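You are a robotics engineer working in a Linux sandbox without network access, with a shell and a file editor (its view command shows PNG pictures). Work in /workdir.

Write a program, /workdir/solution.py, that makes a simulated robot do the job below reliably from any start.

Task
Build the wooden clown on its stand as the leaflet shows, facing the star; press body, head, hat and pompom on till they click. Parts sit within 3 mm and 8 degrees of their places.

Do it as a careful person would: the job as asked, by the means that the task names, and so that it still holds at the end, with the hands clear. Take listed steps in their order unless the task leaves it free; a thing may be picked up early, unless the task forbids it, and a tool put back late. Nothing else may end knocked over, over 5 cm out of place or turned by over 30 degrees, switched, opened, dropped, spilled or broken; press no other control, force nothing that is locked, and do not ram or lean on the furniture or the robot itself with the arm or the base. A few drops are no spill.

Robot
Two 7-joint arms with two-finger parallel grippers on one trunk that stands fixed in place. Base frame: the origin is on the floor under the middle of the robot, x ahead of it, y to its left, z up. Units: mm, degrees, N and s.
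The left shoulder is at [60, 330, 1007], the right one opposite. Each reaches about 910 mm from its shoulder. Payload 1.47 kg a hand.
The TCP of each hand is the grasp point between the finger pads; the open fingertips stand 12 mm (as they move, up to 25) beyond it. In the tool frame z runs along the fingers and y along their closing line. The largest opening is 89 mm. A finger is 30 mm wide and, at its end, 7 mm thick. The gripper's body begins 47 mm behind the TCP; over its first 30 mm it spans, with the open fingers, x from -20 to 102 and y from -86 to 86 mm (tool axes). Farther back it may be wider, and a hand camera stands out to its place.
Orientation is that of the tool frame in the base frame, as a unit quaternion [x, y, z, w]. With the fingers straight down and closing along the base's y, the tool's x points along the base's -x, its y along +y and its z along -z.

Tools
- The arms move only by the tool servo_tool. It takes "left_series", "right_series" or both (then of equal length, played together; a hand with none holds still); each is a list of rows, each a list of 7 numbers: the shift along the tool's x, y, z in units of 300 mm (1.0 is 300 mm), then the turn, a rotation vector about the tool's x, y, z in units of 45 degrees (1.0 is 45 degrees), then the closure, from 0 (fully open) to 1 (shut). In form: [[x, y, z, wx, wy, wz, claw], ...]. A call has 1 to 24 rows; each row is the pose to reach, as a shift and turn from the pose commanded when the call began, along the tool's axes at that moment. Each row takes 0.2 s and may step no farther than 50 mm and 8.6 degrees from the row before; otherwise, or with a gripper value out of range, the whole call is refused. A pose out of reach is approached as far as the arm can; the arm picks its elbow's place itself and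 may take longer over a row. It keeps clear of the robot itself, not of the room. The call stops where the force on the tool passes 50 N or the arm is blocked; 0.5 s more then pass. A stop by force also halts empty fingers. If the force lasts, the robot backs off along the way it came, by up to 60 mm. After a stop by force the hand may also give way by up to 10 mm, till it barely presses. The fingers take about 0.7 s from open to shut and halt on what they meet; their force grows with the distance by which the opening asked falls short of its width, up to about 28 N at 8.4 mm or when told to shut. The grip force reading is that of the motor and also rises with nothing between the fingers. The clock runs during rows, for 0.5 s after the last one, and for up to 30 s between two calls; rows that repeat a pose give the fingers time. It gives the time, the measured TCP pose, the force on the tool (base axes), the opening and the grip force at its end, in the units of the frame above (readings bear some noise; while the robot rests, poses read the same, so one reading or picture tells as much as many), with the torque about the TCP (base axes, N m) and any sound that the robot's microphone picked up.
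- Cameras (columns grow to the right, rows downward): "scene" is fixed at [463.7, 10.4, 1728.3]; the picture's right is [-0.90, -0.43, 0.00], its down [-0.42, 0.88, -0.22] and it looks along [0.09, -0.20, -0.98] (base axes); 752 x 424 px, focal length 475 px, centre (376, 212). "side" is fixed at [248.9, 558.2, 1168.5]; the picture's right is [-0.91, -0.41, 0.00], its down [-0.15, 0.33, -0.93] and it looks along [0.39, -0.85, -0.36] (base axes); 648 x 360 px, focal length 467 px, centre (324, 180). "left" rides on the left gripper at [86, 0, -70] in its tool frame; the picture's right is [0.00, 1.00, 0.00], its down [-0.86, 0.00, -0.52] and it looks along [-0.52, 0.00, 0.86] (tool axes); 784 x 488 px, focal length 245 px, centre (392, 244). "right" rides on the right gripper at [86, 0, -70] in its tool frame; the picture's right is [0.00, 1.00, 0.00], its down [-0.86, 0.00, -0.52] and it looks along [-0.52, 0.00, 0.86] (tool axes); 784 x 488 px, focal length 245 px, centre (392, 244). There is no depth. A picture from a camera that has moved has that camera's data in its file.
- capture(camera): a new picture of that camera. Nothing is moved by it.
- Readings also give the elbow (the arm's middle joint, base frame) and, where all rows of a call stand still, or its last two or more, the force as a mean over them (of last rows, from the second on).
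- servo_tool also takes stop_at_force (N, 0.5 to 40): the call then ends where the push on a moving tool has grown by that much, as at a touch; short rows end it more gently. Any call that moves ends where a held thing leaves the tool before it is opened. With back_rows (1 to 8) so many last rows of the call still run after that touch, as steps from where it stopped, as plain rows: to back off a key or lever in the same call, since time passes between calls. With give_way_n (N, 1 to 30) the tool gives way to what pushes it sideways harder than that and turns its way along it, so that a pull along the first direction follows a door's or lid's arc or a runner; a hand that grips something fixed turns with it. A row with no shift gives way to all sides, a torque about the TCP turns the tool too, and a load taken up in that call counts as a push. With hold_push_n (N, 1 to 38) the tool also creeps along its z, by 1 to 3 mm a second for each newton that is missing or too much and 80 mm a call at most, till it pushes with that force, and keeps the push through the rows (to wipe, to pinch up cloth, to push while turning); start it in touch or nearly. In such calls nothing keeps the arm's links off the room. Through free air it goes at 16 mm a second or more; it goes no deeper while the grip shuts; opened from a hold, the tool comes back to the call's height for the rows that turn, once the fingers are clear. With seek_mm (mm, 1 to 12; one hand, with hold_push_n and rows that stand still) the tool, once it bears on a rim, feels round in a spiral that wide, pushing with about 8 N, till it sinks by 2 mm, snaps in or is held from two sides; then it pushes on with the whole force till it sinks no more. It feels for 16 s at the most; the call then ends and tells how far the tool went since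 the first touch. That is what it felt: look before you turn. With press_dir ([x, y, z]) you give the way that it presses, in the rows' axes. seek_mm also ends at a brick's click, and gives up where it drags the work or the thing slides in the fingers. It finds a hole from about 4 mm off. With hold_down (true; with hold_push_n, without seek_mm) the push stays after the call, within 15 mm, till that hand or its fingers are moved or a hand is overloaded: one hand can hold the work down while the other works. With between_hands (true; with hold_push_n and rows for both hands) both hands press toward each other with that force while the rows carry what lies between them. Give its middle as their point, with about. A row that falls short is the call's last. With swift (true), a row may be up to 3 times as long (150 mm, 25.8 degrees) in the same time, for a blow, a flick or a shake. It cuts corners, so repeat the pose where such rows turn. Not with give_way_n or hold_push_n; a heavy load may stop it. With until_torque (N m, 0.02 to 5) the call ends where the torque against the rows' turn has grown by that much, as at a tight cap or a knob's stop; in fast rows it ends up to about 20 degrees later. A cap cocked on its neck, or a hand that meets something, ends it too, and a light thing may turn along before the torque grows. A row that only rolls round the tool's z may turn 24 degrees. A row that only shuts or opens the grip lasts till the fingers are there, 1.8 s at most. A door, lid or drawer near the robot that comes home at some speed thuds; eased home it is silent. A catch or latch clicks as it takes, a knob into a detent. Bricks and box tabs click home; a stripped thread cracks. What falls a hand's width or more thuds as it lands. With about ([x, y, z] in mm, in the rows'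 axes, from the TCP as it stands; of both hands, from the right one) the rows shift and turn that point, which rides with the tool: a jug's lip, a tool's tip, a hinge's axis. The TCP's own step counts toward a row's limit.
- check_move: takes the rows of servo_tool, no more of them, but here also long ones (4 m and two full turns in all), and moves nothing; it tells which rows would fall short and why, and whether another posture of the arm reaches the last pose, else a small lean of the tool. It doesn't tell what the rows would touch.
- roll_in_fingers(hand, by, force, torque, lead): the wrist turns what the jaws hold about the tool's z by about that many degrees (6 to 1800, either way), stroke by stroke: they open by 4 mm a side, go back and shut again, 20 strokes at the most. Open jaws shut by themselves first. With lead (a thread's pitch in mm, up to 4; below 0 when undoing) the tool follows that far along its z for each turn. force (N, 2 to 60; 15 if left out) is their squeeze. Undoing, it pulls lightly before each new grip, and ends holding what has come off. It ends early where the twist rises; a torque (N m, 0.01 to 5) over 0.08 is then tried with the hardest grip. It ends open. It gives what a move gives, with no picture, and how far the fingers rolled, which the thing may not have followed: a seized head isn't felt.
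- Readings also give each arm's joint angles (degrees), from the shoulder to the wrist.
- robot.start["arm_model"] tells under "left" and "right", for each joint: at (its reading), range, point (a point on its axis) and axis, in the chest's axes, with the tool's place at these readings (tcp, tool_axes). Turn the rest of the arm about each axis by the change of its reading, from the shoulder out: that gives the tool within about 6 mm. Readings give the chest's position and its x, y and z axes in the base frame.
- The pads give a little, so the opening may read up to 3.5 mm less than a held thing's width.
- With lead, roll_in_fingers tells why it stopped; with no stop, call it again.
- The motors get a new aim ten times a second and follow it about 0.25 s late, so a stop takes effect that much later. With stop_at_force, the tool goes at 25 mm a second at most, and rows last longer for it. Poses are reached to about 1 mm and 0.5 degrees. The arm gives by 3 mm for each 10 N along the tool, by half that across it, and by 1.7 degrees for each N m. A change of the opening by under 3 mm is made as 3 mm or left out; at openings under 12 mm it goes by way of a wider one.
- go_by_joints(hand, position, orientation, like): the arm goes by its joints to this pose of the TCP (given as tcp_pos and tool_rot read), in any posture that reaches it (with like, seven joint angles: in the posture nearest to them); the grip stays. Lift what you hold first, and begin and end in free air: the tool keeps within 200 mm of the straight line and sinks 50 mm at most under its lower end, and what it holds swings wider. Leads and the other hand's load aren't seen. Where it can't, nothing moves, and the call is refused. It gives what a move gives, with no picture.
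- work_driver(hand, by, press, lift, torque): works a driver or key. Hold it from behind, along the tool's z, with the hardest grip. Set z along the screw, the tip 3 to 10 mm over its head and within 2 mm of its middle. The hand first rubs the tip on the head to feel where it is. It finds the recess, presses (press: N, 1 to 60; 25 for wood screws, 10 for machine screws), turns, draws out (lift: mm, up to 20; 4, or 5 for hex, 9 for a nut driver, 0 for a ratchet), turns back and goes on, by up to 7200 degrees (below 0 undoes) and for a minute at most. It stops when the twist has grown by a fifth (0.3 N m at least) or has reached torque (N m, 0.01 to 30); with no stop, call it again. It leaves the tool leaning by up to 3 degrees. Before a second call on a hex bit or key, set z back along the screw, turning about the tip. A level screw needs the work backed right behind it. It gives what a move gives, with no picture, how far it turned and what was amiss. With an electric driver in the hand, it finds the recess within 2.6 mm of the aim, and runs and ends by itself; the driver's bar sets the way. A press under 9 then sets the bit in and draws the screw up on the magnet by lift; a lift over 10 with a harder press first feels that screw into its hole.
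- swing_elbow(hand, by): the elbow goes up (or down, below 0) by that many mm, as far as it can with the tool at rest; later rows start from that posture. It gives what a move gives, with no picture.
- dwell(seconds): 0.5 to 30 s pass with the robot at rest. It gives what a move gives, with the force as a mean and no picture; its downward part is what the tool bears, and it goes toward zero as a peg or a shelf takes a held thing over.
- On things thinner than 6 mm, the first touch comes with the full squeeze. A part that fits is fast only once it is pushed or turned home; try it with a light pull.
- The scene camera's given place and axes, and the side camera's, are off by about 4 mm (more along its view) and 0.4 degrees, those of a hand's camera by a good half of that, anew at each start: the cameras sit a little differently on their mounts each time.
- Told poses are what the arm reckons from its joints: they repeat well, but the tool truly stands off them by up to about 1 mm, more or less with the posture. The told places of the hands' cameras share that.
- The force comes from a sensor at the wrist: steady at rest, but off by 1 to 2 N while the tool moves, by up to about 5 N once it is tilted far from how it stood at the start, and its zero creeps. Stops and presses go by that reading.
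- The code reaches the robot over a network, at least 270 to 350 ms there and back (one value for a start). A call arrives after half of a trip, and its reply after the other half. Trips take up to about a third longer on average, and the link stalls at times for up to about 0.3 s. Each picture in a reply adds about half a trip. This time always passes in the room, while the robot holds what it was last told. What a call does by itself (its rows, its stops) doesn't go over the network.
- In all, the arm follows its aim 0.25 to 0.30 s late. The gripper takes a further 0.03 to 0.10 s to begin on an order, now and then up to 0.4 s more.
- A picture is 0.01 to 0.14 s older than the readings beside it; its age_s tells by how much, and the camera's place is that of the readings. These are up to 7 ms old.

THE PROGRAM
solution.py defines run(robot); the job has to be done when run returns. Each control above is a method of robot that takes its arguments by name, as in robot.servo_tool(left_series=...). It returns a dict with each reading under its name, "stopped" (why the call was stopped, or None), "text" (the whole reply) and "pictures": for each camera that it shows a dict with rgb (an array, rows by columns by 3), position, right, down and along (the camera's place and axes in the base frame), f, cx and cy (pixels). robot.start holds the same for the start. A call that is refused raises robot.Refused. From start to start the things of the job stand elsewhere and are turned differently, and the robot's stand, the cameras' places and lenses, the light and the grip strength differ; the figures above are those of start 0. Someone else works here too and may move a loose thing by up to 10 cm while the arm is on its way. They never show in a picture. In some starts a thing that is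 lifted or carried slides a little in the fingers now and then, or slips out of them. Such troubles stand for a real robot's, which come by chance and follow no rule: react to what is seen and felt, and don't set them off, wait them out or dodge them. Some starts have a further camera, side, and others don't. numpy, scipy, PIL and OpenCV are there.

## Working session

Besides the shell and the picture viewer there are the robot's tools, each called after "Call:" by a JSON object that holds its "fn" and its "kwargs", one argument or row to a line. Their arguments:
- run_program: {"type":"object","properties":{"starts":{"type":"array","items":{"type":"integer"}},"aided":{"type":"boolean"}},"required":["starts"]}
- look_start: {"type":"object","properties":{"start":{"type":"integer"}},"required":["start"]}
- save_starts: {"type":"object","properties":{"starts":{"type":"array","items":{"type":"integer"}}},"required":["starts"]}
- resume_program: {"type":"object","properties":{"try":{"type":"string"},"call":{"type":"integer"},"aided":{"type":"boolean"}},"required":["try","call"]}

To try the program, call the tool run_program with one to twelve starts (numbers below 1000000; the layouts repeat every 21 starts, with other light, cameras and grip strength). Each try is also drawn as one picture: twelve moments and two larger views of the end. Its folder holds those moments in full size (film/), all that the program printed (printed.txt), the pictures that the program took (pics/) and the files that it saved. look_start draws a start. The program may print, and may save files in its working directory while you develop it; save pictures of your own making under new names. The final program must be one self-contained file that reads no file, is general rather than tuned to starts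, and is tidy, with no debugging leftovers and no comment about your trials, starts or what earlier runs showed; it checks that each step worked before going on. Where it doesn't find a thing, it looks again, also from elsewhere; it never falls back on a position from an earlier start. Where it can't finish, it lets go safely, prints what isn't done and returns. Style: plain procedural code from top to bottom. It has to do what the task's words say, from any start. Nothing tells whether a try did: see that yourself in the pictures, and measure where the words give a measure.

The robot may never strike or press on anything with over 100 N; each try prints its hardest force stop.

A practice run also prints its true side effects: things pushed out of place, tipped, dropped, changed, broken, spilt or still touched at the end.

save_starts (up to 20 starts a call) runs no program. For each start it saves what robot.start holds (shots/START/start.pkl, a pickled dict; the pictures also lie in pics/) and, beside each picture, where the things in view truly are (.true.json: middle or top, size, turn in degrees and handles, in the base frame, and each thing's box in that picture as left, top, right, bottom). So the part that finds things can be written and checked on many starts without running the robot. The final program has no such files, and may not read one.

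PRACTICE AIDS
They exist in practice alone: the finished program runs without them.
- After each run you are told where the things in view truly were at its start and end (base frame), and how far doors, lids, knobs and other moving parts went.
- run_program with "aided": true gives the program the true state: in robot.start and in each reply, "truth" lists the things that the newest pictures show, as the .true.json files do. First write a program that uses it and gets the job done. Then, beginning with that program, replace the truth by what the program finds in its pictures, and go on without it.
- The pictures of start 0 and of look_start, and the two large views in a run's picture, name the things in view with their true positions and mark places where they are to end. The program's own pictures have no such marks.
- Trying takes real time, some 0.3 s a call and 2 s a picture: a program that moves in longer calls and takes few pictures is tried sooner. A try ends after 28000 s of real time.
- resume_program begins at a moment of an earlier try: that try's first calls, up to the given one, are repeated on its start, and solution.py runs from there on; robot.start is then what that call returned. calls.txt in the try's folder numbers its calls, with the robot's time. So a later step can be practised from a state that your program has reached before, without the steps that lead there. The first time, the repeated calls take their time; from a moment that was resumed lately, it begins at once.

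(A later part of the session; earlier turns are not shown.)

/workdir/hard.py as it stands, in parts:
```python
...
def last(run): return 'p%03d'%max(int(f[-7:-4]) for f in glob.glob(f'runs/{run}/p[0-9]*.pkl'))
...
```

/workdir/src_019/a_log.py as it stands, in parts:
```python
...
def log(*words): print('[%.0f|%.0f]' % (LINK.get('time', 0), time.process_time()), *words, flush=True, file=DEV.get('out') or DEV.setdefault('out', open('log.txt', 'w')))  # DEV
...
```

```bash
cd /workdir && ./lg 019_start42 2 900 1080 | grep -v -E "\] (hop|route|  rival|watch)" | cut -c1-230; ./lg 019_start42 2 1540 1660 | grep -v -E "\] (hop|route|  rival|watch)" | cut -c1-200
```

```text
[900|163] glide right [ 548.2 -407.7 802.4] err [-0.5 -0.6 -0.4] F [-0.7 1.4 1.1] w 52.8 
[900|163] picture p138 right ruff pick
[900|163] rival score 0.78 support 0.51 against 0.78 0.51 <err [0.8 1.4 1.4] tilt 0/0 yaw 0>
[900|163] rival score 0.74 support 0.47 against 0.78 0.51 <err [0.8 1.6 4.6] tilt 7/0 yaw 0>
[900|163] rival score 0.77 support 0.45 against 0.78 0.51 <err [0.6 1.8 8.5] tilt 12/0 yaw 0>
[900|163] hold ruff 1 support 0.51 of 116 score 0.78 shift [ 0.3 -0.1 -0.5] turn [-0. -0.1 -0.1] <err [0.8 1.4 1.2] tilt 0/0 yaw 0> 
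[900|163] == ruff mount right tilt 45 width 53.0
[908|164] glide right [ 652.6 -171.4 919.6] err [-0.6 0.1 0.3] F [-0.5 0.5 0.7] w 52.8 
[908|164] picture p139 right ruff mount
[908|164] still there? stand support 0.75 of 23 moved [0.2 0.3 0. ] [0. 0. 0.2] <err [-0.2 1.1 1.2] tilt 0/0 yaw 0>
[916|165] picture p140 left ruff mount
[918|166] glide left [614.6 -62. 844.7] err [-0.4 0.2 0.1] F [0.3 0.1 0.2] w 88.8 
[926|166] picture p141 left ruff mount
[926|166] picture p142 right ruff mount
[926|166] rival score 0.85 support 0.58 against 0.85 0.55 <err [-0.4 1.3 -1.5] tilt 2/0 yaw 0>
[926|166] rival score 0.87 support 0.56 against 0.85 0.55 <err [-0.3 1.5 0.1] tilt 3/0 yaw 0>
[926|166] rival score 0.57 support 0.29 against 0.85 0.55 <err [-0.6 -0.2 8.2] tilt 21/0 yaw 0>
[926|166] hold ruff 3 support 0.55 of 264 score 0.85 shift [-0.1 -0.1 0.3] turn [ 0.5 -0.1 0.5] <err [-0.3 1.3 0.1] tilt 1/0 yaw 0> 
[926|167] fitted ruff 0.55/262 <err [-0.1 1.3 2.1] tilt 2/0 yaw 0> stand 0.88/225 <err [-1.5 0.9 0.8] tilt 0/0 yaw -0> body 0.80/308 <err [-1.4 0.3 0.5] tilt 0/0 yaw -1> spread [0.3 0.3 0.4 0.7 0.8 1.2]
[926|167] line up: shift [ -0.1 -0.4 -13.2] swing 1.6
[929|167] glide right [ 652.7 -171. 906. ] err [ 0.6 0.4 -0.1] F [-0.4 0.6 0.8] w 52.8 
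[930|167] glide right [ 651.8 -172.5 906.1] err [-0.3 -1.1 -0. ] F [-0.4 0.8 0.6] w 52.8 
[930|167] picture p143 left ruff mount
[930|167] picture p144 right ruff mount
[930|167] rival score 0.97 support 0.60 against 1.02 0.61 <err [-0.4 1.4 -2.3] tilt 1/1 yaw 0>
[930|167] rival score 0.72 support 0.39 against 1.02 0.61 <err [0.5 1.1 7.4] tilt 11/1 yaw 0>
[930|167] rival score 0.74 support 0.39 against 1.02 0.61 <err [0.5 0.9 7.8] tilt 12/1 yaw 0>
[930|167] hold ruff 2 support 0.61 of 178 score 1.02 shift [-2.4 0. 1.9] turn [-0.6 0.4 -0.6] <err [-0.4 1.4 -1.4] tilt 1/1 yaw 0> 
[930|167] fitted ruff 0.61/175 <err [-0.4 1.5 -0.9] tilt 1/1 yaw 0> stand 0.77/125 <err [-1. 1.4 0.5] tilt 0/0 yaw -0> body 0.79/142 <err [-0.2 -1.5 0.1] tilt 0/0 yaw -1> spread [0.3 0.3 0.5 1.1 1. 1.2]
[930|167] line up: shift [ 2.2 -1.6 2.5] swing 1.0
[932|167] glide right [ 654.4 -173.5 909. ] err [0.9 0.4 0.7] F [-0.4 0.7 0.7] w 52.8 
[934|167] glide right [ 653.2 -173.9 908.2] err [-0.3 -0. -0.1] F [-0.4 0.7 0.8] w 52.8 
[934|167] picture p145 left ruff mount
[934|167] picture p146 right ruff mount
[934|168] rival score 1.02 support 0.64 against 1.07 0.62 <err [-0. 1.5 -1.9] tilt 0/1 yaw 0>
[934|168] rival score 1.03 support 0.64 against 1.07 0.62 <err [ 0. 1.5 -1.8] tilt 1/1 yaw 0>
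[934|168] rival score 0.79 support 0.42 against 1.07 0.62 <err [1.1 1. 8.6] tilt 11/1 yaw 0>
[934|168] hold ruff 2 support 0.62 of 180 score 1.07 shift [ 0.2 -0.1 -0.1] turn [ 0.3 -0.2 0.3] <err [ 0.1 1.5 -0.3] tilt 1/1 yaw 0> 
[934|168] fitted ruff 0.64/181 <err [ 0. 1.6 -0.7] tilt 0/1 yaw 0> stand 0.76/127 <err [-0.9 1.3 0.3] tilt 0/0 yaw -0> body 0.79/143 <err [ 0.1 -2.4 0.1] tilt 0/0 yaw -1> spread [0.3 0.3 0.5 1. 1. 1.2]
[934|168] line up: shift [ 1.1 -1. 0.2] swing 0.3
[936|168] glide right [ 654.5 -174.7 908.1] err [ 0.6 0. -0.4] F [-0.4 0.6 0.8] w 52.8 
[937|168] glide right [ 653.6 -174.9 909.4] err [-0.3 -0.2 0.9] F [-0.4 0.4 0.2] w 52.8 
[939|168] glide right [ 653.7 -174.6 903.3] err [-0.2 0.1 5.8] F [-0.5 0.7 1.3] w 52.8 stopped in row 7 (right hand): the force on the tool changed by as much as was asked; the 
[941|168] glide right [ 653.8 -174.6 903.3] err [-0.1 0.1 5.8] F [-0.4 0.5 1.2] w 52.8 stopped in row 3 (right hand): the force on the tool changed by as much as was asked; the 
[941|168] picture p147 right ruff mount
[941|168] picture p148 left ruff mount
[941|168] rival score 0.98 support 0.61 against 0.99 0.59 <err [-0.5 2.2 -1.7] tilt 0/1 yaw 0>
[941|168] rival score 0.98 support 0.59 against 0.99 0.59 <err [-0.4 2.2 -0.6] tilt 1/1 yaw 0>
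[941|168] rival score 0.96 support 0.60 against 0.99 0.59 <err [-0.7 2. -1.7] tilt 3/1 yaw 0>
[941|168] hold ruff 2 support 0.59 of 177 score 0.99 shift [ 0.1 0. -0.1] turn [ 0.1 -0.2 0.1] <err [-0.5 2.2 -0.4] tilt 1/1 yaw 0> 
[941|168] fitted ruff 0.60/177 <err [-0.5 2.2 -0.7] tilt 0/1 yaw 0> stand 0.75/129 <err [-0.9 1.4 0.2] tilt 0/0 yaw -0> body 0.81/141 <err [ 0.3 -2.7 -0.1] tilt 1/0 yaw -1> spread [0.3 0.3 0.5 1.1 1. 1.2]
[941|168] descended ruff side 1.4 height 21.4 of 0 tilt 0.1 spin 0.0 hand [-0.6 0.6 21.4] F [-0.4 0.5 1.2]
[944|168] glide right [ 653.9 -174.7 918.9] err [ 0.6 -0.6 0.4] F [-0.3 0.4 0.4] w 52.8 
[944|168] SETBACK the ruff missed its peg
[944|169] plan ruff right total 0.0 first 0.0 grips 193 1
[944|169] == ruff mount right tilt 45 width 53.0
[953|169] glide right [ 643.9 -168. 928.6] err [-0.4 -0.2 -0.8] F [-0.4 0.3 0.2] w 52.8 
[962|169] glide right [ 653.9 -180.9 919.1] err [-0.8 0.3 0.6] F [ 0.8 0. -0.2] w 52.8 
[962|170] picture p149 right ruff mount
[962|170] still there? stand support 0.79 of 32 moved [0.6 1.5 0. ] [ 0. -0. 0.2] <err [-0.3 2.9 0.2] tilt 0/0 yaw 0>
[971|170] picture p150 left ruff mount
[980|171] picture p151 left ruff mount
[980|171] picture p152 right ruff mount
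[980|171] rival score 0.87 support 0.58 against 1.02 0.69 <err [-0.7 2.6 -1.4] tilt 1/1 yaw 0>
[980|171] rival score 1.09 support 0.71 against 1.02 0.69 <err [-0.9 2.5 -0.8] tilt 5/1 yaw 0>
[980|171] rival score 0.90 support 0.35 against 1.02 0.69 <err [ 1.9 3.5 -14.1] tilt 35/1 yaw 0>
[980|171] hold ruff 3 support 0.69 of 266 score 1.02 shift [ 0.8 -0.1 -0.7] turn [ 0.6 -1. 0.7] <err [-0.7 2.7 -0.2] tilt 2/1 yaw 0> 
[980|172] fitted ruff 0.67/266 <err [-0.8 2.6 -0.2] tilt 3/1 yaw 0> stand 0.81/233 <err [ 0.1 -0.5 0.1] tilt 0/0 yaw -0> body 0.76/283 <err [ 0.1 -0.6 -0.2] tilt 0/0 yaw -1> spread [0.3 0.3 0.4 0.6 0.7 1.2]
[980|172] line up: shift [ 0.2 1.8 -11.8] swing 2.8
[982|172] glide right [ 654.7 -179.6 906.7] err [ 0.9 0.2 -0.4] F [ 0.8 0.1 -0.2] w 52.8 
[984|172] glide right [ 653.9 -179.8 908. ] err [ 0.1 -0. 0.9] F [ 0.8 -0.2 -0.3] w 52.8 
[984|172] picture p153 left ruff mount
[984|172] picture p154 right ruff mount
[984|172] rival score 1.10 support 0.69 against 1.09 0.69 <err [-0.3 2.4 -0.8] tilt 2/2 yaw 0>
[984|172] rival score 1.11 support 0.71 against 1.09 0.69 <err [-0.3 2.2 -0.7] tilt 1/2 yaw 0>
[984|172] rival score 1.15 support 0.70 against 1.09 0.69 <err [-0. 2.6 -0.1] tilt 4/2 yaw 0>
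[984|172] hold ruff 2 support 0.69 of 197 score 1.09 shift [-0.3 0.1 0.3] turn [0.5 1.2 0.6] <err [-0.3 2.4 -0.5] tilt 2/2 yaw 0> 
[984|172] fitted ruff 0.72/197 <err [-0.3 2.3 -0.3] tilt 1/2 yaw 0> stand 0.83/144 <err [0.1 0. 0. ] tilt 0/0 yaw -0> body 0.71/118 <err [ 0.9 -0. -0.3] tilt 0/0 yaw -1> spread [0.3 0.3 0.4 0.9 0.8 1.2]
[984|172] line up: shift [ 1.6 1.2 -0.4] swing 1.3
[986|172] glide right [ 654.9 -178.8 907.6] err [ 0. -0.2 0.3] F [ 0.8 -0.1 -0.4] w 52.8 
[988|172] glide right [ 655.5 -179. 903.3] err [ 0.3 -0.5 7. ] F [ 0.8 -0.2 0.4] w 52.8 stopped in row 7 (right hand): the force on the tool changed by as much as was asked; the 
[990|172] glide right [ 655.3 -179.1 903.3] err [ 0.1 -0.6 7. ] F [1. 0.1 0.3] w 52.8 stopped in row 5 (right hand): the force on the tool changed by as much as was asked; the 
[990|172] picture p155 right ruff mount
[990|172] picture p156 left ruff mount
[990|173] rival score 1.14 support 0.75 against 1.16 0.76 <err [-0.1 2.5 -0.1] tilt 1/1 yaw 0>
[990|173] rival score 1.13 support 0.75 against 1.16 0.76 <err [-0.1 2.4 0.1] tilt 1/1 yaw 0>
[990|173] hold ruff 2 support 0.76 of 194 score 1.16 shift [-0. -0.1 0. ] turn [0.3 0.3 0.5] <err [-0.1 2.5 0.2] tilt 1/1 yaw 0> 
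[990|173] fitted ruff 0.76/193 <err [-0.1 2.4 0.3] tilt 0/1 yaw 0> stand 0.80/145 <err [ 0.2 0.4 -0. ] tilt 0/0 yaw -0> body 0.73/109 <err [ 1.4 0.3 -0.4] tilt 0/0 yaw -1> spread [0.3 0.3 0.4 0.9 0.8 1.2]
[990|173] descended ruff side 1.1 height 22.8 of 0 tilt 0.2 spin 0.0 hand [-0.4 -0.6 22.5] F [1. 0.1 0.3]
[993|173] glide right [ 654.3 -179.1 917.1] err [-0.4 -0. -0.2] F [ 0.9 -0.1 -0.3] w 52.8 
[993|173] SETBACK the ruff missed its peg
[1004|174] picture p157 left check
[1019|177] picture p158 left check
[1026|178] picture p159 left check
[1026|178] fitted shoe 0.82/169 <err [-1.3 0.1 2. ] tilt 1/0 yaw 1> stand 0.81/312 <err [-0.9 -0.7 -0.2] tilt 0/0 yaw -0> spread [0.3 0.3 0.4 1.5 1.6 1.2]
[1026|178] SEAT shoe side 0.9 height 0.8 tilt 1.5 spin 0.8 None TRUE [-15.4 -10. 20. ] size [23.0, 41.0, 13.0] tilt 0 yaw 0
[1026|179] fitted shoe 0.83/205 <err [-0.3 0.5 1.7] tilt 1/0 yaw -1> stand 0.80/311 <err [-0.9 -0.8 -0.3] tilt 0/0 yaw -0> spread [0.2 0.2 0.4 1.3 1.7 0.7]
[1026|179] SEAT shoe side 0.8 height 0.5 tilt 0.7 spin -0.1 None TRUE [16.4 -9.6 20. ] size [23.0, 41.0, 13.0] tilt 0 yaw 1
[1026|179] fitted arm 0.71/338 <err [-1.6 -0.5 0.5] tilt 2/6 yaw 2> stand 0.87/309 <err [-0.8 -0.9 -0.4] tilt 0/0 yaw -0> body 0.75/548 <err [-0.7 -0.8 -0.4] tilt 0/0 yaw -1> spread [0.2 0.2 0.2 1.7 0.5 0.4]
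[1026|180] hanging support 0.71 against 0.71 <err [-1.7 -0.5 0.6] tilt 5/6 yaw 1>
[1026|180] SEAT arm side 0.6 height -0.4 tilt 1.9 spin 0.8 None TRUE [ 37.9 0.1 100. ] size [52.0, 16.0, 25.0] tilt 6 yaw -1
[1026|180] fitted arm 0.65/260 <err [ 1. -0.6 0.5] tilt 3/6 yaw -0> stand 0.87/310 <err [-0.8 -0.9 -0.5] tilt 0/0 yaw -0> body 0.75/546 <err [-0.8 -0.8 -0.3] tilt 0/0 yaw -1> spread [0.3 0.3 0.2 1.9 0.8 1.1]
[1026|180] hanging support 0.36 against 0.65 <err [-4.3 7. 3.4] tilt 11/6 yaw 32>
[1026|180] SEAT arm side 0.4 height 0.0 tilt 3.3 spin 1.7 None TRUE [-36.9 -0.3 100. ] size [52.0, 16.0, 25.0] tilt 6 yaw -178
[1026|181] plan ruff right total 0.0 first 0.0 grips 193 1
[1026|181] == ruff mount right tilt 46 width 53.0
[1038|181] glide right [ 646.3 -187.1 927.1] err [ 0.4 -0.1 -0.5] F [ 1.1 0.2 -0.4] w 52.8 
[1047|182] glide right [ 652.2 -174.2 917.3] err [-0. -0.3 0.1] F [-0.1 0.3 0.3] w 52.8 
[1047|182] picture p160 right ruff mount
[1047|182] still there? stand support 0.77 of 26 moved [1.1 2. 0. ] [ 0. 0. -0.1] <err [ 0.3 1.1 -0.5] tilt 0/0 yaw -0>
[1059|184] picture p161 left ruff mount
[1064|185] picture p162 left ruff mount
[1064|185] picture p163 right ruff mount
[1064|185] rival score 1.00 support 0.63 against 1.02 0.65 <err [-0.3 1.4 -0.9] tilt 1/1 yaw 0>
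[1064|185] rival score 1.00 support 0.62 against 1.02 0.65 <err [-0.4 1.5 -0.8] tilt 6/1 yaw 0>
[1064|185] rival score 0.91 support 0.58 against 1.02 0.65 <err [1.2 2.1 3.6] tilt 11/1 yaw 0>
[1064|185] hold ruff 3 support 0.65 of 284 score 1.02 shift [ 0.2 -0.2 0. ] turn [0.4 0.1 0.4] <err [-0. 1.5 0.5] tilt 0/1 yaw 0> 
[1064|185] fitted ruff 0.65/285 <err [-0.2 1.5 -0.1] tilt 1/1 yaw 0> stand 0.94/230 <err [-0.1 0. -0.6] tilt 0/0 yaw -0> body 0.78/266 <err [ 0.2 -0.4 -0.6] tilt 0/0 yaw -2> spread [0.3 0.3 0.4 0.6 0.7 1.2]
[1064|185] line up: shift [ 1. 0.4 -10.2] swing 1.4
[1066|185] glide right [ 652.8 -173.3 907.8] err [-0. -0.1 0.5] F [-0.3 0.7 0.7] w 52.8 
[1066|185] picture p164 left ruff mount
[1066|185] picture p165 right ruff mount
[1066|186] rival score 1.19 support 0.72 against 1.20 0.68 <err [-0.3 1.7 -1.4] tilt 0/2 yaw 0>
[1066|186] rival score 1.20 support 0.73 against 1.20 0.68 <err [-0.4 1.7 -1.3] tilt 1/2 yaw 0>
[1066|186] rival score 1.17 support 0.66 against 1.20 0.68 <err [0.1 1.1 1.4] tilt 9/2 yaw 0>
[1066|186] hold ruff 2 support 0.68 of 198 score 1.20 shift [ 0.7 -0.1 -0.5] turn [0.1 1.4 0.1] <err [-0.1 1.7 0.1] tilt 1/2 yaw 0> 
[1066|186] fitted ruff 0.72/199 <err [-0.3 1.7 -0.7] tilt 1/2 yaw 0> stand 0.84/139 <err [-0.1 0.1 -0.6] tilt 0/0 yaw -0> body 0.78/118 <err [ 0.3 -0.6 -1. ] tilt 0/0 yaw -2> spread [0.3 0.3 0.5 0.8 0.9 1.2]
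[1066|186] line up: shift [ 0.8 -0.1 -0.9] swing 0.5
[1069|186] glide right [ 653.9 -173.3 906.8] err [ 0.7 0.1 -0. ] F [0.2 0.7 0.5] w 52.8 
[1070|186] glide right [ 652.9 -173.9 906.9] err [-0.3 -0.5 0.1] F [0. 0.4 0.5] w 52.8 
[1072|186] glide right [ 653. -172.3 895.4] err [-0.3 0.5 -0.4] F [-0.3 1.2 0.9] w 52.8 
[1072|186] entered at tap 0
[1074|186] glide right [ 654.2 -172.6 881.1] err [0.9 0.2 0.8] F [-0.5 0.7 2. ] w 52.8 
[1074|186] picture p166 right ruff mount
[1074|186] picture p167 left ruff mount
[1074|186] rival score 1.30 support 0.82 against 1.29 0.80 <err [-0.1 2.4 -0.9] tilt 1/2 yaw 0>
[1074|186] rival score 1.29 support 0.80 against 1.29 0.80 <err [-0.2 2.4 -0.8] tilt 2/2 yaw 0>
[1074|186] hold ruff 2 support 0.80 of 146 score 1.29 shift [ 0. -0.1 0.3] turn [-0.4 0.3 -0.4] <err [-0.1 2.4 -0.3] tilt 1/2 yaw 0> 
[1074|187] fitted ruff 0.80/142 <err [-0.1 2.2 -0.5] tilt 1/2 yaw 0> stand 0.92/145 <err [ 0.2 1.1 -0.6] tilt 0/0 yaw -1> body 0.77/114 <err [-0.1 1.2 -1.1] tilt 0/0 yaw -2> spread [0.3 0.3 0.5 0.9 1. 1.2]
[1074|187] descended ruff side 1.0 height 0.7 of 0 tilt 0.8 spin 0.0 hand [0.3 0.4 1. ] F [-0.5 0.7 2. ]
[1077|187] glide right [ 653.9 -172.6 880.1] err [ 0.3 -0.2 -1.2] F [-0.1 0.6 0.7] w 61.2 
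[1079|187] glide right [ 622.7 -161.8 910.7] err [-0.5 -0.2 -0.4] F [0.2 0.4 0.7] w 61.2 
[1079|187] picture p168 right ruff mount
[1079|187] picture p169 left ruff mount
[1079|187] fitted ruff 0.86/140 <err [-0.4 1.9 -0.5] tilt 1/1 yaw 0> stand 0.91/188 <err [ 0.4 1.1 -0.6] tilt 0/0 yaw -0> body 0.80/116 <err [ 0.3 0.8 -1.5] tilt 0/0 yaw -2> spread [0.4 0.4 0.6 1.2 1.4 5. ]
[1079|187] SEAT ruff side 0.3 height 1.0 tilt 1.2 spin 0.0 None TRUE [ -0.8 1.2 117. ] size [53.0, 53.0, 8.0] tilt 1 yaw 177
[1548|257] glide right [ 617.4 -227.1 840. ] err [-0.1 0.8 -0.3] F [ 1.4 -0.4 0.2] w 4.8 
[1548|257] picture p241 right balloon mount
[1548|257] still there? stand support 0.67 of 28 moved [0.5 0.4 0. ] [-0. -0. 0.6] <err [0.3 2. 0.7] tilt 0/0 yaw 0>
[1555|257] picture p242 left balloon mount
[1565|258] picture p243 left balloon mount
[1565|258] picture p244 right balloon mount
[1565|258] rival score 1.25 support 0.75 against 1.28 0.80 <err [-0.3 1.6 3.2] tilt 1/1 yaw 0>
[1565|258] rival score 1.28 support 0.80 against 1.28 0.80 <err [-0.4 1.6 3.4] tilt 1/1 yaw 0>
[1565|258] hold balloon 3 support 0.80 of 323 score 1.28 shift [ 1.6 0.1 -2.6] turn [0.6 0.4 0.3] <err [-0.4 1.7 3. ] tilt 1/1 yaw 0> 
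[1565|259] fitted balloon 0.79/323 <err [-0.3 1.7 3.3] tilt 1/1 yaw 0> stand 0.66/226 <err [-0.2 1.5 0.8] tilt 0/0 yaw 0> spread [0.3 0.3 0.3 0.1 0.2 1.2]
[1565|259] line up: shift [ 0.9 -0.3 -13.5] swing 0.7
[1568|259] glide right [ 618.7 -227.3 827.2] err [0.5 0.6 0. ] F [1.4 0.1 0.3] w 4.8 
[1569|259] glide right [ 618.6 -227.8 826.7] err [ 0.4 0.1 -0.5] F [1.2 0.4 0.2] w 4.8 
[1569|259] picture p245 left balloon mount
[1569|259] picture p246 right balloon mount
[1569|259] rival score 1.36 support 0.86 against 1.36 0.86 <err [-0.4 1.4 3.5] tilt 1/0 yaw 0>
[1569|259] rival score 1.36 support 0.87 against 1.36 0.86 <err [-1.2 1.3 3.4] tilt 2/0 yaw 0>
[1569|259] hold balloon 2 support 0.86 of 231 score 1.36 shift [ 0. -0.1 -0.1] turn [ 0.1 -0.1 0.4] <err [-0.2 1.4 3.5] tilt 0/0 yaw 0> 
[1569|259] fitted balloon 0.86/232 <err [-0.5 1.4 3.1] tilt 1/0 yaw 0> stand 0.85/114 <err [2.5 2.3 1. ] tilt 0/0 yaw 0> spread [0.3 0.3 0.3 0.1 0.7 1.2]
[1569|259] line up: shift [2.8 0.6 0.8] swing 0.8
[1571|259] glide right [ 621.1 -227.5 828.1] err [-0.2 -0.4 0.5] F [0.9 0.3 0.7] w 4.8 
[1572|259] glide right [ 621.4 -226.9 827.7] err [0.1 0.2 0.1] F [1.2 0.1 0. ] w 4.8 
[1572|259] picture p247 left balloon mount
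[1572|259] picture p248 right balloon mount
[1572|259] rival score 1.34 support 0.86 against 1.34 0.86 <err [-0.1 2.3 3.4] tilt 1/1 yaw 0>
[1572|259] rival score 1.35 support 0.86 against 1.34 0.86 <err [-0.2 2.3 3.4] tilt 1/1 yaw 0>
[1572|259] hold balloon 2 support 0.86 of 231 score 1.34 shift [ 0.4 0.2 -0.2] turn [-0.6 0.3 -0.5] <err [-0.2 2.3 3.3] tilt 1/1 yaw 0> 
[1572|260] fitted balloon 0.86/231 <err [-0. 2.3 3.1] tilt 1/1 yaw 0> stand 0.85/115 <err [2.8 2.4 1.2] tilt 0/0 yaw 0> spread [0.3 0.3 0.3 0.1 0.7 1.2]
[1572|260] line up: shift [-0. -0.3 -0. ] swing 0.9
[1575|260] glide right [ 621.3 -227.3 827.3] err [ 0.2 -0.2 -0.3] F [1.4 0.2 0.3] w 4.8 
[1576|260] glide right [ 621.3 -227.4 827.5] err [ 0.2 -0.3 -0.1] F [1.1 0. 0.2] w 4.8 
[1578|260] glide right [ 621.2 -227.5 825.1] err [ 0.1 -0.4 8.5] F [ 1.1 -0.1 0.8] w 4.8 stopped in row 6 (right hand): the force on the tool changed by as much as was asked; the 
[1579|260] glide right [ 621.1 -227.4 825. ] err [ 0. -0.3 8.4] F [1.2 0.2 0.6] w 4.8 stopped in row 3 (right hand): the force on the tool changed by as much as was asked; the 
[1580|260] glide right [ 620.2 -226.7 826.3] err [-0.5 -0. -0.3] F [1.3 0.1 0.1] w 4.8 
[1582|260] glide right [ 620.4 -227.2 825. ] err [-0.3 -0.5 8.4] F [ 0.8 -0.4 0.8] w 4.8 stopped in row 4 (right hand): the force on the tool changed by as much as was asked; the 
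[1584|260] glide right [ 621.3 -226.3 826.5] err [ 0.1 1.5 -0.1] F [ 1.3 -0.1 0.2] w 4.8 
[1586|260] glide right [ 621.3 -226.7 824.9] err [0.1 1.1 8.3] F [1.5 0. 0.5] w 4.8 stopped in row 4 (right hand): the force on the tool changed by as much as was asked; the 
[1587|260] glide right [ 621.4 -226.9 824.9] err [0.2 0.9 8.3] F [1.2 0. 0.5] w 4.8 stopped in row 4 (right hand): the force on the tool changed by as much as was asked; the 
[1588|260] glide right [ 620.9 -225.4 826.4] err [-0.8 0.9 -0.2] F [1.3 0. 0.1] w 4.8 
[1590|260] glide right [ 621.4 -226. 825.2] err [-0.3 0.3 8.6] F [ 1.3 -0.2 0.1] w 4.8 stopped in row 4 (right hand): the force on the tool changed by as much as was asked; the 
[1591|260] glide right [ 619.5 -227.2 825.9] err [-0.5 0. -0.7] F [1.3 0.1 0. ] w 4.8 
[1593|260] glide right [ 620.1 -226.8 823.6] err [0.1 0.4 7. ] F [ 1.3 0.1 -0.1] w 4.8 stopped in row 5 (right hand): the force on the tool changed by as much as was asked; the 
[1595|260] glide right [ 620.3 -228.4 816.2] err [ 0.3 -1.2 -0.4] F [ 0.9 -0.2 0. ] w 4.8 
[1595|260] entered at tap 4
[1596|260] glide right [ 620.6 -227.5 814. ] err [ 0.6 -0.3 2.4] F [1.3 0. 0.3] w 4.8 stopped in row 2 (right hand): the force on the tool changed by as much as was asked; the 
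[1598|260] glide right [ 620.3 -227.6 813.8] err [ 0.3 -0.4 2.2] F [ 2.1 -0.4 2.8] w 4.8 
[1598|260] glide right [ 619.9 -227.5 814. ] err [-0.6 0.4 -1.5] F [2.4 0.1 2.4] w 4.8 
[1598|260] picture p249 right balloon mount
[1598|260] picture p250 left balloon mount
[1598|260] rival score 1.34 support 0.87 against 1.35 0.87 <err [-0.2 1.3 3.3] tilt 0/0 yaw 0>
[1598|260] rival score 1.36 support 0.87 against 1.35 0.87 <err [-0. 1.3 3.3] tilt 0/0 yaw 0>
[1598|260] hold balloon 2 support 0.87 of 222 score 1.35 shift [ 0. -0.2 -0. ] turn [ 0.1 -0.5 0.2] <err [-0.2 1.3 3.4] tilt 0/0 yaw 0> 
[1598|260] fitted balloon 0.87/221 <err [-0.3 1.3 3.2] tilt 1/0 yaw 0> stand 0.80/111 <err [2.6 1.9 1.3] tilt 0/0 yaw 0> spread [0.4 0.3 0.3 0.2 0.8 1.2]
[1598|260] descended balloon side 3.9 height 1.9 of 0 tilt 0.6 spin 0.0 hand [-0.5 -0.5 2.2] F [2.4 0.1 2.4]
[1601|260] glide right [ 619. -227.4 837.2] err [-0.5 0.4 -0.4] F [ 1.4 0. -0.1] w 4.8 
[1601|260] SETBACK the balloon missed its peg
[1601|260] plan balloon right total 0.0 first 0.0 grips 437 1
[1601|260] == balloon mount right tilt 45 width 4.9
[1610|260] glide right [ 610.3 -254.6 865.7] err [-0.6 -0.6 0.4] F [ 1.3 -0.4 -0.5] w 4.8 
[1613|261] glide right [ 619.6 -225.8 837.4] err [ 0.9 0.4 -0.4] F [1.3 0. 0.1] w 4.8 
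[1613|261] picture p251 right balloon mount
[1613|261] still there? stand support 0.64 of 34 moved [-2.9 -0.1 0. ] [ 0. 0.1 -0.5] <err [-0.3 1.8 1.3] tilt 0/0 yaw 1>
[1618|261] picture p252 left balloon mount
[1626|262] picture p253 left balloon mount
[1626|262] picture p254 right balloon mount
[1626|263] rival score 1.29 support 0.89 against 1.30 0.89 <err [0.2 2.6 3.2] tilt 1/0 yaw 0>
[1626|263] rival score 1.30 support 0.90 against 1.30 0.89 <err [0.2 2.7 3.3] tilt 1/0 yaw 0>
[1626|263] hold balloon 3 support 0.89 of 292 score 1.30 shift [ 0.3 0.1 -0. ] turn [-0.2 0.5 -0.4] <err [0.2 2.6 3.2] tilt 1/0 yaw 0> 
[1626|263] fitted balloon 0.86/289 <err [0.1 2.4 1.6] tilt 1/0 yaw 0> stand 0.91/205 <err [0.1 1.4 1.4] tilt 0/0 yaw 0> spread [0.3 0.3 0.3 0.1 0.1 1.2]
[1626|263] line up: shift [-2.9 -0.3 -8. ] swing 0.7
[1628|263] glide right [ 616.6 -226.3 829.7] err [ 1. -0. 0.2] F [1.4 0. 0.3] w 4.8 
[1629|263] glide right [ 615. -226.1 829.4] err [-0.6 0.2 -0.1] F [1.3 0.1 0.3] w 4.8 
[1629|263] picture p255 left balloon mount
[1629|263] picture p256 right balloon mount
[1629|263] rival score 1.24 support 0.83 against 1.13 0.66 <err [-0.3 2.4 2.4] tilt 1/0 yaw 0>
[1629|263] rival score 1.22 support 0.81 against 1.24 0.83 <err [-1.7 2.3 2.3] tilt 3/0 yaw 0>
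[1629|263] rival score 1.25 support 0.83 against 1.24 0.83 <err [-1.7 2.3 2.3] tilt 3/0 yaw 0>
[1629|263] hold balloon 2 support 0.83 of 181 score 1.24 shift [ 0.7 -0.1 -0.6] turn [ 0.4 -0.6 0.7] <err [-0.3 2.4 2.4] tilt 1/0 yaw 0> LOOSE 
[1629|264] fitted balloon 0.83/182 <err [-1.1 2.3 2.2] tilt 2/0 yaw 0> stand 0.85/113 <err [0.7 1.7 1.4] tilt 0/0 yaw 0> spread [0.3 0.3 0.4 0.1 0.8 1.2]
[1629|264] line up: shift [ 2.5 -0. -1.2] swing 2.0
[1632|264] glide right [ 618.1 -226.2 828.3] err [ 0.9 -0.2 -0.1] F [ 1.3 -0.1 0.2] w 4.8 
[1633|264] glide right [ 616.7 -225.3 828.4] err [-0.5 0.7 -0. ] F [ 1.2 -0.4 0.2] w 4.8 
[1633|264] picture p257 left balloon mount
[1633|264] picture p258 right balloon mount
[1633|264] rival score 1.26 support 0.81 against 1.22 0.82 <err [-0.4 2.2 3.1] tilt 1/2 yaw 0>
[1633|264] rival score 1.26 support 0.81 against 1.22 0.82 <err [-2.9 2. 2.4] tilt 3/2 yaw 0>
[1633|264] hold balloon 2 support 0.82 of 185 score 1.22 shift [ 0.7 0.1 -0.2] turn [-0.8 0.8 -0.6] <err [-0.3 2.3 3.2] tilt 1/2 yaw 0> 
[1633|264] fitted balloon 0.82/184 <err [-0.7 2.3 3. ] tilt 1/2 yaw 0> stand 0.84/119 <err [1.2 1.9 1.5] tilt 0/0 yaw 0> spread [0.4 0.3 0.4 0.1 0.9 1.2]
[1633|264] line up: shift [ 1. -0.8 -0.5] swing 0.8
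[1636|264] glide right [ 618.6 -226.7 827.9] err [ 1.2 -0.6 -0.2] F [ 1.3 -0.2 0.4] w 4.8 
[1636|264] glide right [ 616.1 -226.1 827.6] err [-1.3 -0. -0.5] F [ 1.3 -0.2 -0.1] w 4.8 
[1638|264] glide right [ 617.5 -225.8 824.6] err [0.5 0.1 7.5] F [ 1. -0.4 0.8] w 4.8 stopped in row 6 (right hand): the force on the tool changed by as much as was asked; the 
[1640|264] glide right [ 617.6 -226. 824.6] err [ 0.6 -0.1 7.5] F [ 1.3 -0.3 0.9] w 4.8 stopped in row 4 (right hand): the force on the tool changed by as much as was asked; the 
[1641|264] glide right [ 616.4 -225.7 827.7] err [-0.2 -0.2 0.6] F [ 1.4 -0.1 0.2] w 4.8 
[1643|264] glide right [ 616.5 -225.6 824.7] err [-0.1 -0.1 7.6] F [ 1.2 -0.2 0.5] w 4.8 stopped in row 5 (right hand): the force on the tool changed by as much as was asked; the 
[1644|264] glide right [ 616.6 -225.4 824.5] err [-0. 0.1 7.4] F [ 1.6 -0.2 0.5] w 4.8 stopped in row 3 (right hand): the force on the tool changed by as much as was asked; the 
[1646|264] glide right [ 616.9 -226.9 827.3] err [-0.2 -0.3 0.2] F [ 1.4 -0.2 -0.1] w 4.8 
[1647|264] glide right [ 616.9 -226.6 824.5] err [-0.2 0. 7.4] F [ 1.2 -0.3 0.7] w 4.8 stopped in row 5 (right hand): the force on the tool changed by as much as was asked; the 
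[1649|264] glide right [ 617.1 -226.5 824.6] err [0. 0.1 7.5] F [1.6 0.2 0.6] w 4.8 stopped in row 3 (right hand): the force on the tool changed by as much as was asked; the 
[1650|264] glide right [ 616.7 -225.4 826.7] err [-0.9 -0.3 -0.4] F [1.6 0. 0.1] w 4.8 
[1652|264] glide right [ 618.1 -225.6 824.7] err [ 0.5 -0.5 7.6] F [ 1.5 -0.2 0.9] w 4.8 stopped in row 5 (right hand): the force on the tool changed by as much as was asked; the 
[1653|264] glide right [ 617.6 -225.2 824.7] err [ 0. -0.1 7.6] F [ 1.4 -0.1 0.9] w 4.8 stopped in row 4 (right hand): the force on the tool changed by as much as was asked; the 
[1655|264] glide right [ 615.4 -225.9 827.4] err [-0.5 0.2 0.3] F [ 1.4 -0.2 0.1] w 4.8 
[1656|264] glide right [ 616.5 -226.2 824.8] err [ 0.6 -0.1 7.7] F [ 1.4 -0.2 0.5] w 4.8 stopped in row 5 (right hand): the force on the tool changed by as much as was asked; the 
[1658|264] glide right [ 616.4 -226. 824.9] err [0.5 0.1 7.8] F [ 1.3 -0.2 0.6] w 4.8 stopped in row 4 (right hand): the force on the tool changed by as much as was asked; the 
[1659|264] glide right [ 617.5 -227. 827.5] err [-0.5 -0.5 0.4] F [ 1.5 -0.2 0.2] w 4.8 
```

```bash
cd /workdir && cat > t1.py <<'EOF'
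import re,glob,numpy as np,collections,sys
res=collections.defaultdict(list)
for r in sorted(glob.glob('runs/018*')+glob.glob('runs/019*')):
    rnd=0;last=None
    for line in open(r+'/log.txt'):
        if '== ' in line: rnd=0
        if 'fitted' in line:
            m=re.findall(r'(\w+) (\d\.\d\d)/(\d+) <err \[([^\]]*)\]',line)
            if len(m)>=2: last=(m[0][0],np.array(m[0][3].split(),float),np.array(m[-1][3].split(),float))
            else: last=None
        if 'line up' in line and last:
            res[last[0],min(rnd,2)].append(np.hypot(*(last[1]-last[2])[:2])); rnd+=1
kinds=['shoe','frill','bead','body','arm','ruff','head','hair','hat','pompom','balloon']
for k in kinds:
    print('%-8s'%k,' | '.join('n %3d med %.1f p90 %.1f max %.1f'%(len(v),np.median(v),np.percentile(v,90),max(v)) if len(v) else '-' for v in (res[k,i] for i in range(3))))
EOF
./py t1.py; cat src/c_vision.py | sed -n 120,300p
```

```text
shoe     n  34 med 0.5 p90 0.9 max 1.1 | n  33 med 0.5 p90 1.0 max 1.4 | -
frill    n  30 med 0.5 p90 0.8 max 1.1 | n  30 med 0.6 p90 1.0 max 1.2 | n   2 med 0.5 p90 0.7 max 0.7
bead     n  30 med 0.5 p90 0.8 max 0.9 | n  30 med 0.5 p90 0.9 max 1.1 | -
body     n  15 med 0.5 p90 0.8 max 1.3 | n  15 med 0.6 p90 1.0 max 1.1 | n   1 med 0.5 p90 0.5 max 0.5
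arm      n  34 med 0.9 p90 1.4 max 2.0 | n  32 med 0.9 p90 1.4 max 1.7 | n   1 med 1.5 p90 1.5 max 1.5
ruff     n  17 med 0.8 p90 1.8 max 3.3 | n  17 med 0.9 p90 2.5 max 3.0 | n   2 med 3.0 p90 3.8 max 4.0
head     n  14 med 0.5 p90 0.7 max 1.1 | n  14 med 0.5 p90 0.8 max 0.9 | -
hair     n  14 med 1.0 p90 1.5 max 1.7 | n  14 med 0.8 p90 1.3 max 2.2 | n   3 med 1.0 p90 3.1 max 3.6
hat      n  14 med 0.7 p90 1.2 max 1.3 | n  14 med 0.8 p90 1.4 max 2.3 | n   1 med 3.0 p90 3.0 max 3.0
pompom   n  14 med 0.7 p90 1.0 max 1.2 | n  14 med 0.7 p90 1.1 max 1.2 | n   5 med 0.8 p90 1.2 max 1.4
balloon  n  16 med 0.6 p90 1.0 max 1.1 | n  16 med 0.8 p90 2.5 max 3.2 | n   6 med 1.4 p90 2.7 max 2.8

def outline(picture, pieces, pose, others, spacing=2.0):
    """The visible stretches of a model's outline at which the colour changes."""
    rows = []
    for piece in pieces:
        pixels, depth = project(picture, apply(pose, piece['corners']))
        if depth.min() < 20 or not piece['weight']:
            continue
        ring = cv2.convexHull(pixels.astype(np.float32), returnPoints=False)[:, 0]
        following = np.roll(ring, -1)
        sides = pixels[following] - pixels[ring]
        run = np.r_[0, np.cumsum(length(sides))]
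        count = int(np.clip(run[-1] / spacing, 10, 90))
        marks = (np.arange(count) + 0.5) / count * run[-1]
        side = np.searchsorted(run, marks) - 1
        share = (marks - run[side]) / length(sides)[side]
        a, b = ring[side], following[side]
        share = share * depth[a] / (share * depth[a] + (1 - share) * depth[b])
        points = piece['corners'][a] + share[:, None] * (piece['corners'][b] - piece['corners'][a])
        rows.append((points, unit(sides[side])[:, ::-1] * [1, -1], np.full(count, piece, object),
                     np.c_[a, b, share],  # DEV
                     ))
    if not rows:
        return None
    points, normals, owner = (np.concatenate([row[i] for row in rows]) for i in range(3))
    pixels, depth = project(picture, apply(pose, points))
    probes = np.concatenate([pixels - 0.5 * normals, pixels + 1.2 * normals])
    reach, met = first_hits(picture['pose'][:3, 3], rays(picture, probes), [(pieces, pose)] + others)
    count = len(points)
    good = within(picture, pixels, 4)
    for i in np.flatnonzero(good):
        beyond = met[count + i]
        hidden = reach[count + i] < depth[i] - 4
        alike = beyond is not None and set(beyond['colours']) & set(owner[i]['colours'])
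        good[i] = met[i] is owner[i] and not hidden and not alike
    if good.sum() < 3:
        return None
    colours = np.zeros((good.sum(), len(COLOUR_LINES)), np.float32)
    for i, piece in enumerate(owner[good]):
        colours[i, list(piece['colours'])] = 1
    rough = np.array([piece['rough'] for piece in owner[good]])
    return dict(points=points[good], normals=normals[good], pixels=pixels[good], colours=colours, pose=pose,
                fuzzy=rough > 0.5, coarse=np.hypot(1, rough * picture['f'] / depth[good]),
                owner=owner[good], between=np.concatenate([row[3] for row in rows])[good],  # DEV
                weights=np.array([piece['weight'] for piece in owner[good]]))


def find_edges(picture, line, reach):
    """For each point of an outline: how many coarse pixels out the picture's edge lies, and how well it fits."""
    steps = np.arange(-reach - 3, reach + 3.1, 0.5)
    outward = line['normals'] * line['coarse'][:, None]
    profile = 0
    for side in (-0.8, 0, 0.8):
        spots = (line['pixels'] + side * outward[:, ::-1] * [1, -1] - 0.5)[:, None] + outward[:, None] * steps[:, None]
        profile = profile + cv2.remap(picture['rgb'], spots.astype(np.float32), None, cv2.INTER_LINEAR,
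                                      borderMode=cv2.BORDER_REPLICATE) / 3
    own = (MODELS['colours'][colour_index(profile)] * line['colours'][:, None]).sum(2)
    middle = np.arange(6, len(steps) - 6)
    drop = sum(own[:, middle - k] - own[:, middle + k] for k in (2, 3, 4, 5)) / 4
    drop[(line['colours'].sum(1) != 1) & ~line['fuzzy']] = 0.7
    profile[line['fuzzy']] = 25 * own[line['fuzzy'], :, None]
    slope = length(profile[:, 4:] + profile[:, 3:-1] - profile[:, 1:-3] - profile[:, :-4]) / 3
    before, peak, after = (slope[:, middle - 2 + k] for k in (-1, 0, 1))
    fitness = (peak >= before) * (peak > after) * peak / (peak + 12) * (0.1 + np.clip(drop, 0, 0.9))
    best = (fitness * np.exp(-0.5 * (steps[middle] / reach) ** 2)).argmax(1)
    pick = np.arange(len(best)), best
    fraction = 0.5 * (before[pick] - after[pick]) / np.minimum(before[pick] - 2 * peak[pick] + after[pick], -1e-6)
    return steps[middle][best] + 0.5 * np.clip(fraction, -1, 1), fitness[pick]


def bodies_in(picture, things):
    return picture['hands'] + [(MODELS[thing['kind']]['pieces'], thing['pose']) for thing in things]


def finger_outline(picture):
    """The straight edges that a camera sees of its own open fingers."""
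    shares = np.linspace(0, 1, 10)[:, None]
    points = np.concatenate([start + shares * (end - start) for start, end in FINGER_EDGES])
    ways = np.repeat(unit(FINGER_EDGES[:, 1] - FINGER_EDGES[:, 0]), len(shares), 0)
    points, ways = np.r_[points, points * [1, -1, 1]], np.r_[ways, ways * [-1, 1, -1]]
    tool = picture['told'] @ invert(CAMERA_MOUNT)
    pixels = project(picture, apply(tool, points))[0]
    normals = unit(project(picture, apply(tool, points + ways))[0] - pixels)[:, ::-1] * [1, -1]
    return dict(points=points, normals=normals, pixels=pixels, weights=np.full(len(points), 0.5),
                colours=np.eye(len(COLOUR_LINES))[[DARK] * len(points)], pose=tool,
                fuzzy=np.zeros(len(points), bool), coarse=np.ones(len(points)))


def edge_slopes(picture, line):
    """An outline's points in the base frame, and how far each moves outward in the picture per mm."""
    points = apply(line['pose'], line['points'])
    flat = (line['pixels'] - picture['centre']) / picture['f']
    local = np.c_[line['normals'], -(line['normals'] * flat).sum(1)]
    scale = picture['f'] / project(picture, points)[1] / line['coarse']
    return points, local @ picture['pose'][:3, :3].T * scale[:, None]


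def fit(pictures, things, leeways, around=(), reaches=(6, 4, 3, 2, 2), anchor=None, calibrate=False):
    """Moves the things' poses until their outlines lie on the edges in the pictures.

    A leeway is (axes, shifts, turns): how far a thing may well be from where it is thought to be,
    along and about those axes.  Each picture may have been taken a little off its told place; the
    poses come out as the anchor hand reckons them.  When calibrating, the cameras' mounts are
    fitted too.  Each thing gets 'shown', how many points of its outline are in view, and
    'support', the share of them that was found.
    """
    first = [thing['pose'].copy() for thing in things]
    slip_at, mount_at = 6 * len(things), 6 * len(things) + 3 * len(pictures)
    size = mount_at + 12
    prior = np.zeros((size, size))
    for t, (axes, shifts, turns) in enumerate(leeways):
        prior[6 * t:, 6 * t:][:3, :3] = axes / np.square(shifts) @ axes.T
        prior[6 * t:, 6 * t:][3:6, 3:6] = axes / np.square(turns) @ axes.T
    shared = np.array([[a['hand'] == b['hand'] != anchor for a in pictures] for b in pictures]) * ARM_DOUBT ** 2
    shared = shared + np.eye(len(pictures)) * PLACE_DOUBT ** 2
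    prior[slip_at:mount_at, slip_at:mount_at] = np.kron(np.linalg.inv(shared), np.eye(3))
    prior[mount_at:, mount_at:] = np.diag(np.tile(MOUNT_DOUBT, 2) ** -2)
    slips = np.zeros((len(pictures), 3))
    for reach in reaches:
        blocks = []
        for p, picture in enumerate(pictures):
            picture['pose'] = picture['told'] @ ARMS[picture['hand']]['mount']
            for t, thing in list(enumerate(things)) + [(-1, None)] * calibrate:
                view = picture if thing is None else dict(picture, pose=shifted(picture['pose'], slips[p]))
                if thing is None:
                    line = finger_outline(view)
                else:
                    others = bodies_in(view, [other for other in [*things, *around] if other is not thing])
                    line = outline(view, MODELS[thing['kind']]['pieces'], thing['pose'], others)
                if line is None:
                    continue
                points, push = edge_slopes(view, line)
                slopes = np.zeros((len(points), size))
                if thing is not None:
                    slopes[:, 6 * t:][:, :6] = np.c_[push, np.radians(np.cross(points - centre_of(thing), push))]
                    slopes[:, slip_at + 3 * p:][:, :3] = -push
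                if calibrate:
                    axes, lever = view['pose'][:3, :3], points - view['pose'][:3, 3]
                    slopes[:, mount_at + 6 * HANDS.index(view['hand']):][:, :6] = -np.c_[
                        push @ axes, np.radians(np.cross(lever, push) @ axes)]
                blocks.append((slopes, *find_edges(view, line, reach), line['weights'], np.full(len(points), t)))
                if 'record' in DEV: DEV['record'].append((reach, view, thing, line, push, blocks[-1]))  # DEV
        if not blocks:
            for thing in things:
                thing.update(support=0.0, shown=0)
            return
        slopes, offset, fitness, weights, owner = (np.concatenate(column) for column in zip(*blocks))
        drift = [np.r_[centre_of(thing) - centre_of(dict(thing, pose=start)),
                       to_vector(thing['pose'][:3, :3] @ start[:3, :3].T)] for thing, start in zip(things, first)]
        mounts = [np.r_[ARMS[hand]['mount'][:3, 3], to_vector(ARMS[hand]['mount'][:3, :3])] for hand in HANDS]
        drift = np.concatenate(drift + [slips.ravel()] + mounts)
        step = np.zeros(size)
        for _ in range(4):
            trust = weights * fitness / (1 + ((offset - slopes @ step) / (0.3 * reach)) ** 2)
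            weighted = slopes.T * trust
            step = np.linalg.solve(weighted @ slopes + prior, weighted @ offset - prior @ drift)
        if 'record' in DEV: DEV['system'] = (weighted @ slopes + prior, prior @ drift, trust)  # DEV
        slips += step[slip_at:mount_at].reshape(-1, 3)
        for hand, change in zip(HANDS, step[mount_at:].reshape(2, 6) * calibrate):
            ARMS[hand]['mount'] = ARMS[hand]['mount'] @ frame(change[:3], from_vector(change[3:]))
        found = np.minimum(fitness / 0.3, 1) * (np.abs(offset - slopes @ step) < 1.3)
        spread = np.linalg.inv(weighted @ slopes + prior)  # DEV
        DEV['slips'], DEV['mount_spread'], DEV['rms'] = slips, np.sqrt(np.diag(spread))[mount_at:], np.sqrt((trust * (offset - slopes @ step) ** 2).sum() / trust.sum())  # DEV
        for t, thing in enumerate(things):
            thing['pose'] = nudged(thing['kind'], thing['pose'], step[6 * t:6 * t + 6])
            thing['shown'] = (owner == t).sum()
            thing['support'] = found[owner == t].sum() / (thing['shown'] + 5)
            thing['spread'] = np.sqrt(np.diag(spread)[6 * t:6 * t + 6])  # DEV
    for picture in pictures:
        picture['pose'] = picture['told'] @ ARMS[picture['hand']]['mount']


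def centre_of(thing):
    return apply(thing['pose'], MODELS[thing['kind']]['middle'][None])[..., 0, :]


def nudged(kind, poses, steps):
    """Poses shifted by steps[..., :3] and turned about the part's middle by steps[..., 3:]."""
    middle = MODELS[kind]['middle']
    rotation = from_vector(steps[..., 3:]) @ poses[..., :3, :3]
    return frame(poses[..., :3, :3] @ middle + poses[..., :3, 3] + steps[..., :3] - rotation @ middle, rotation)
```

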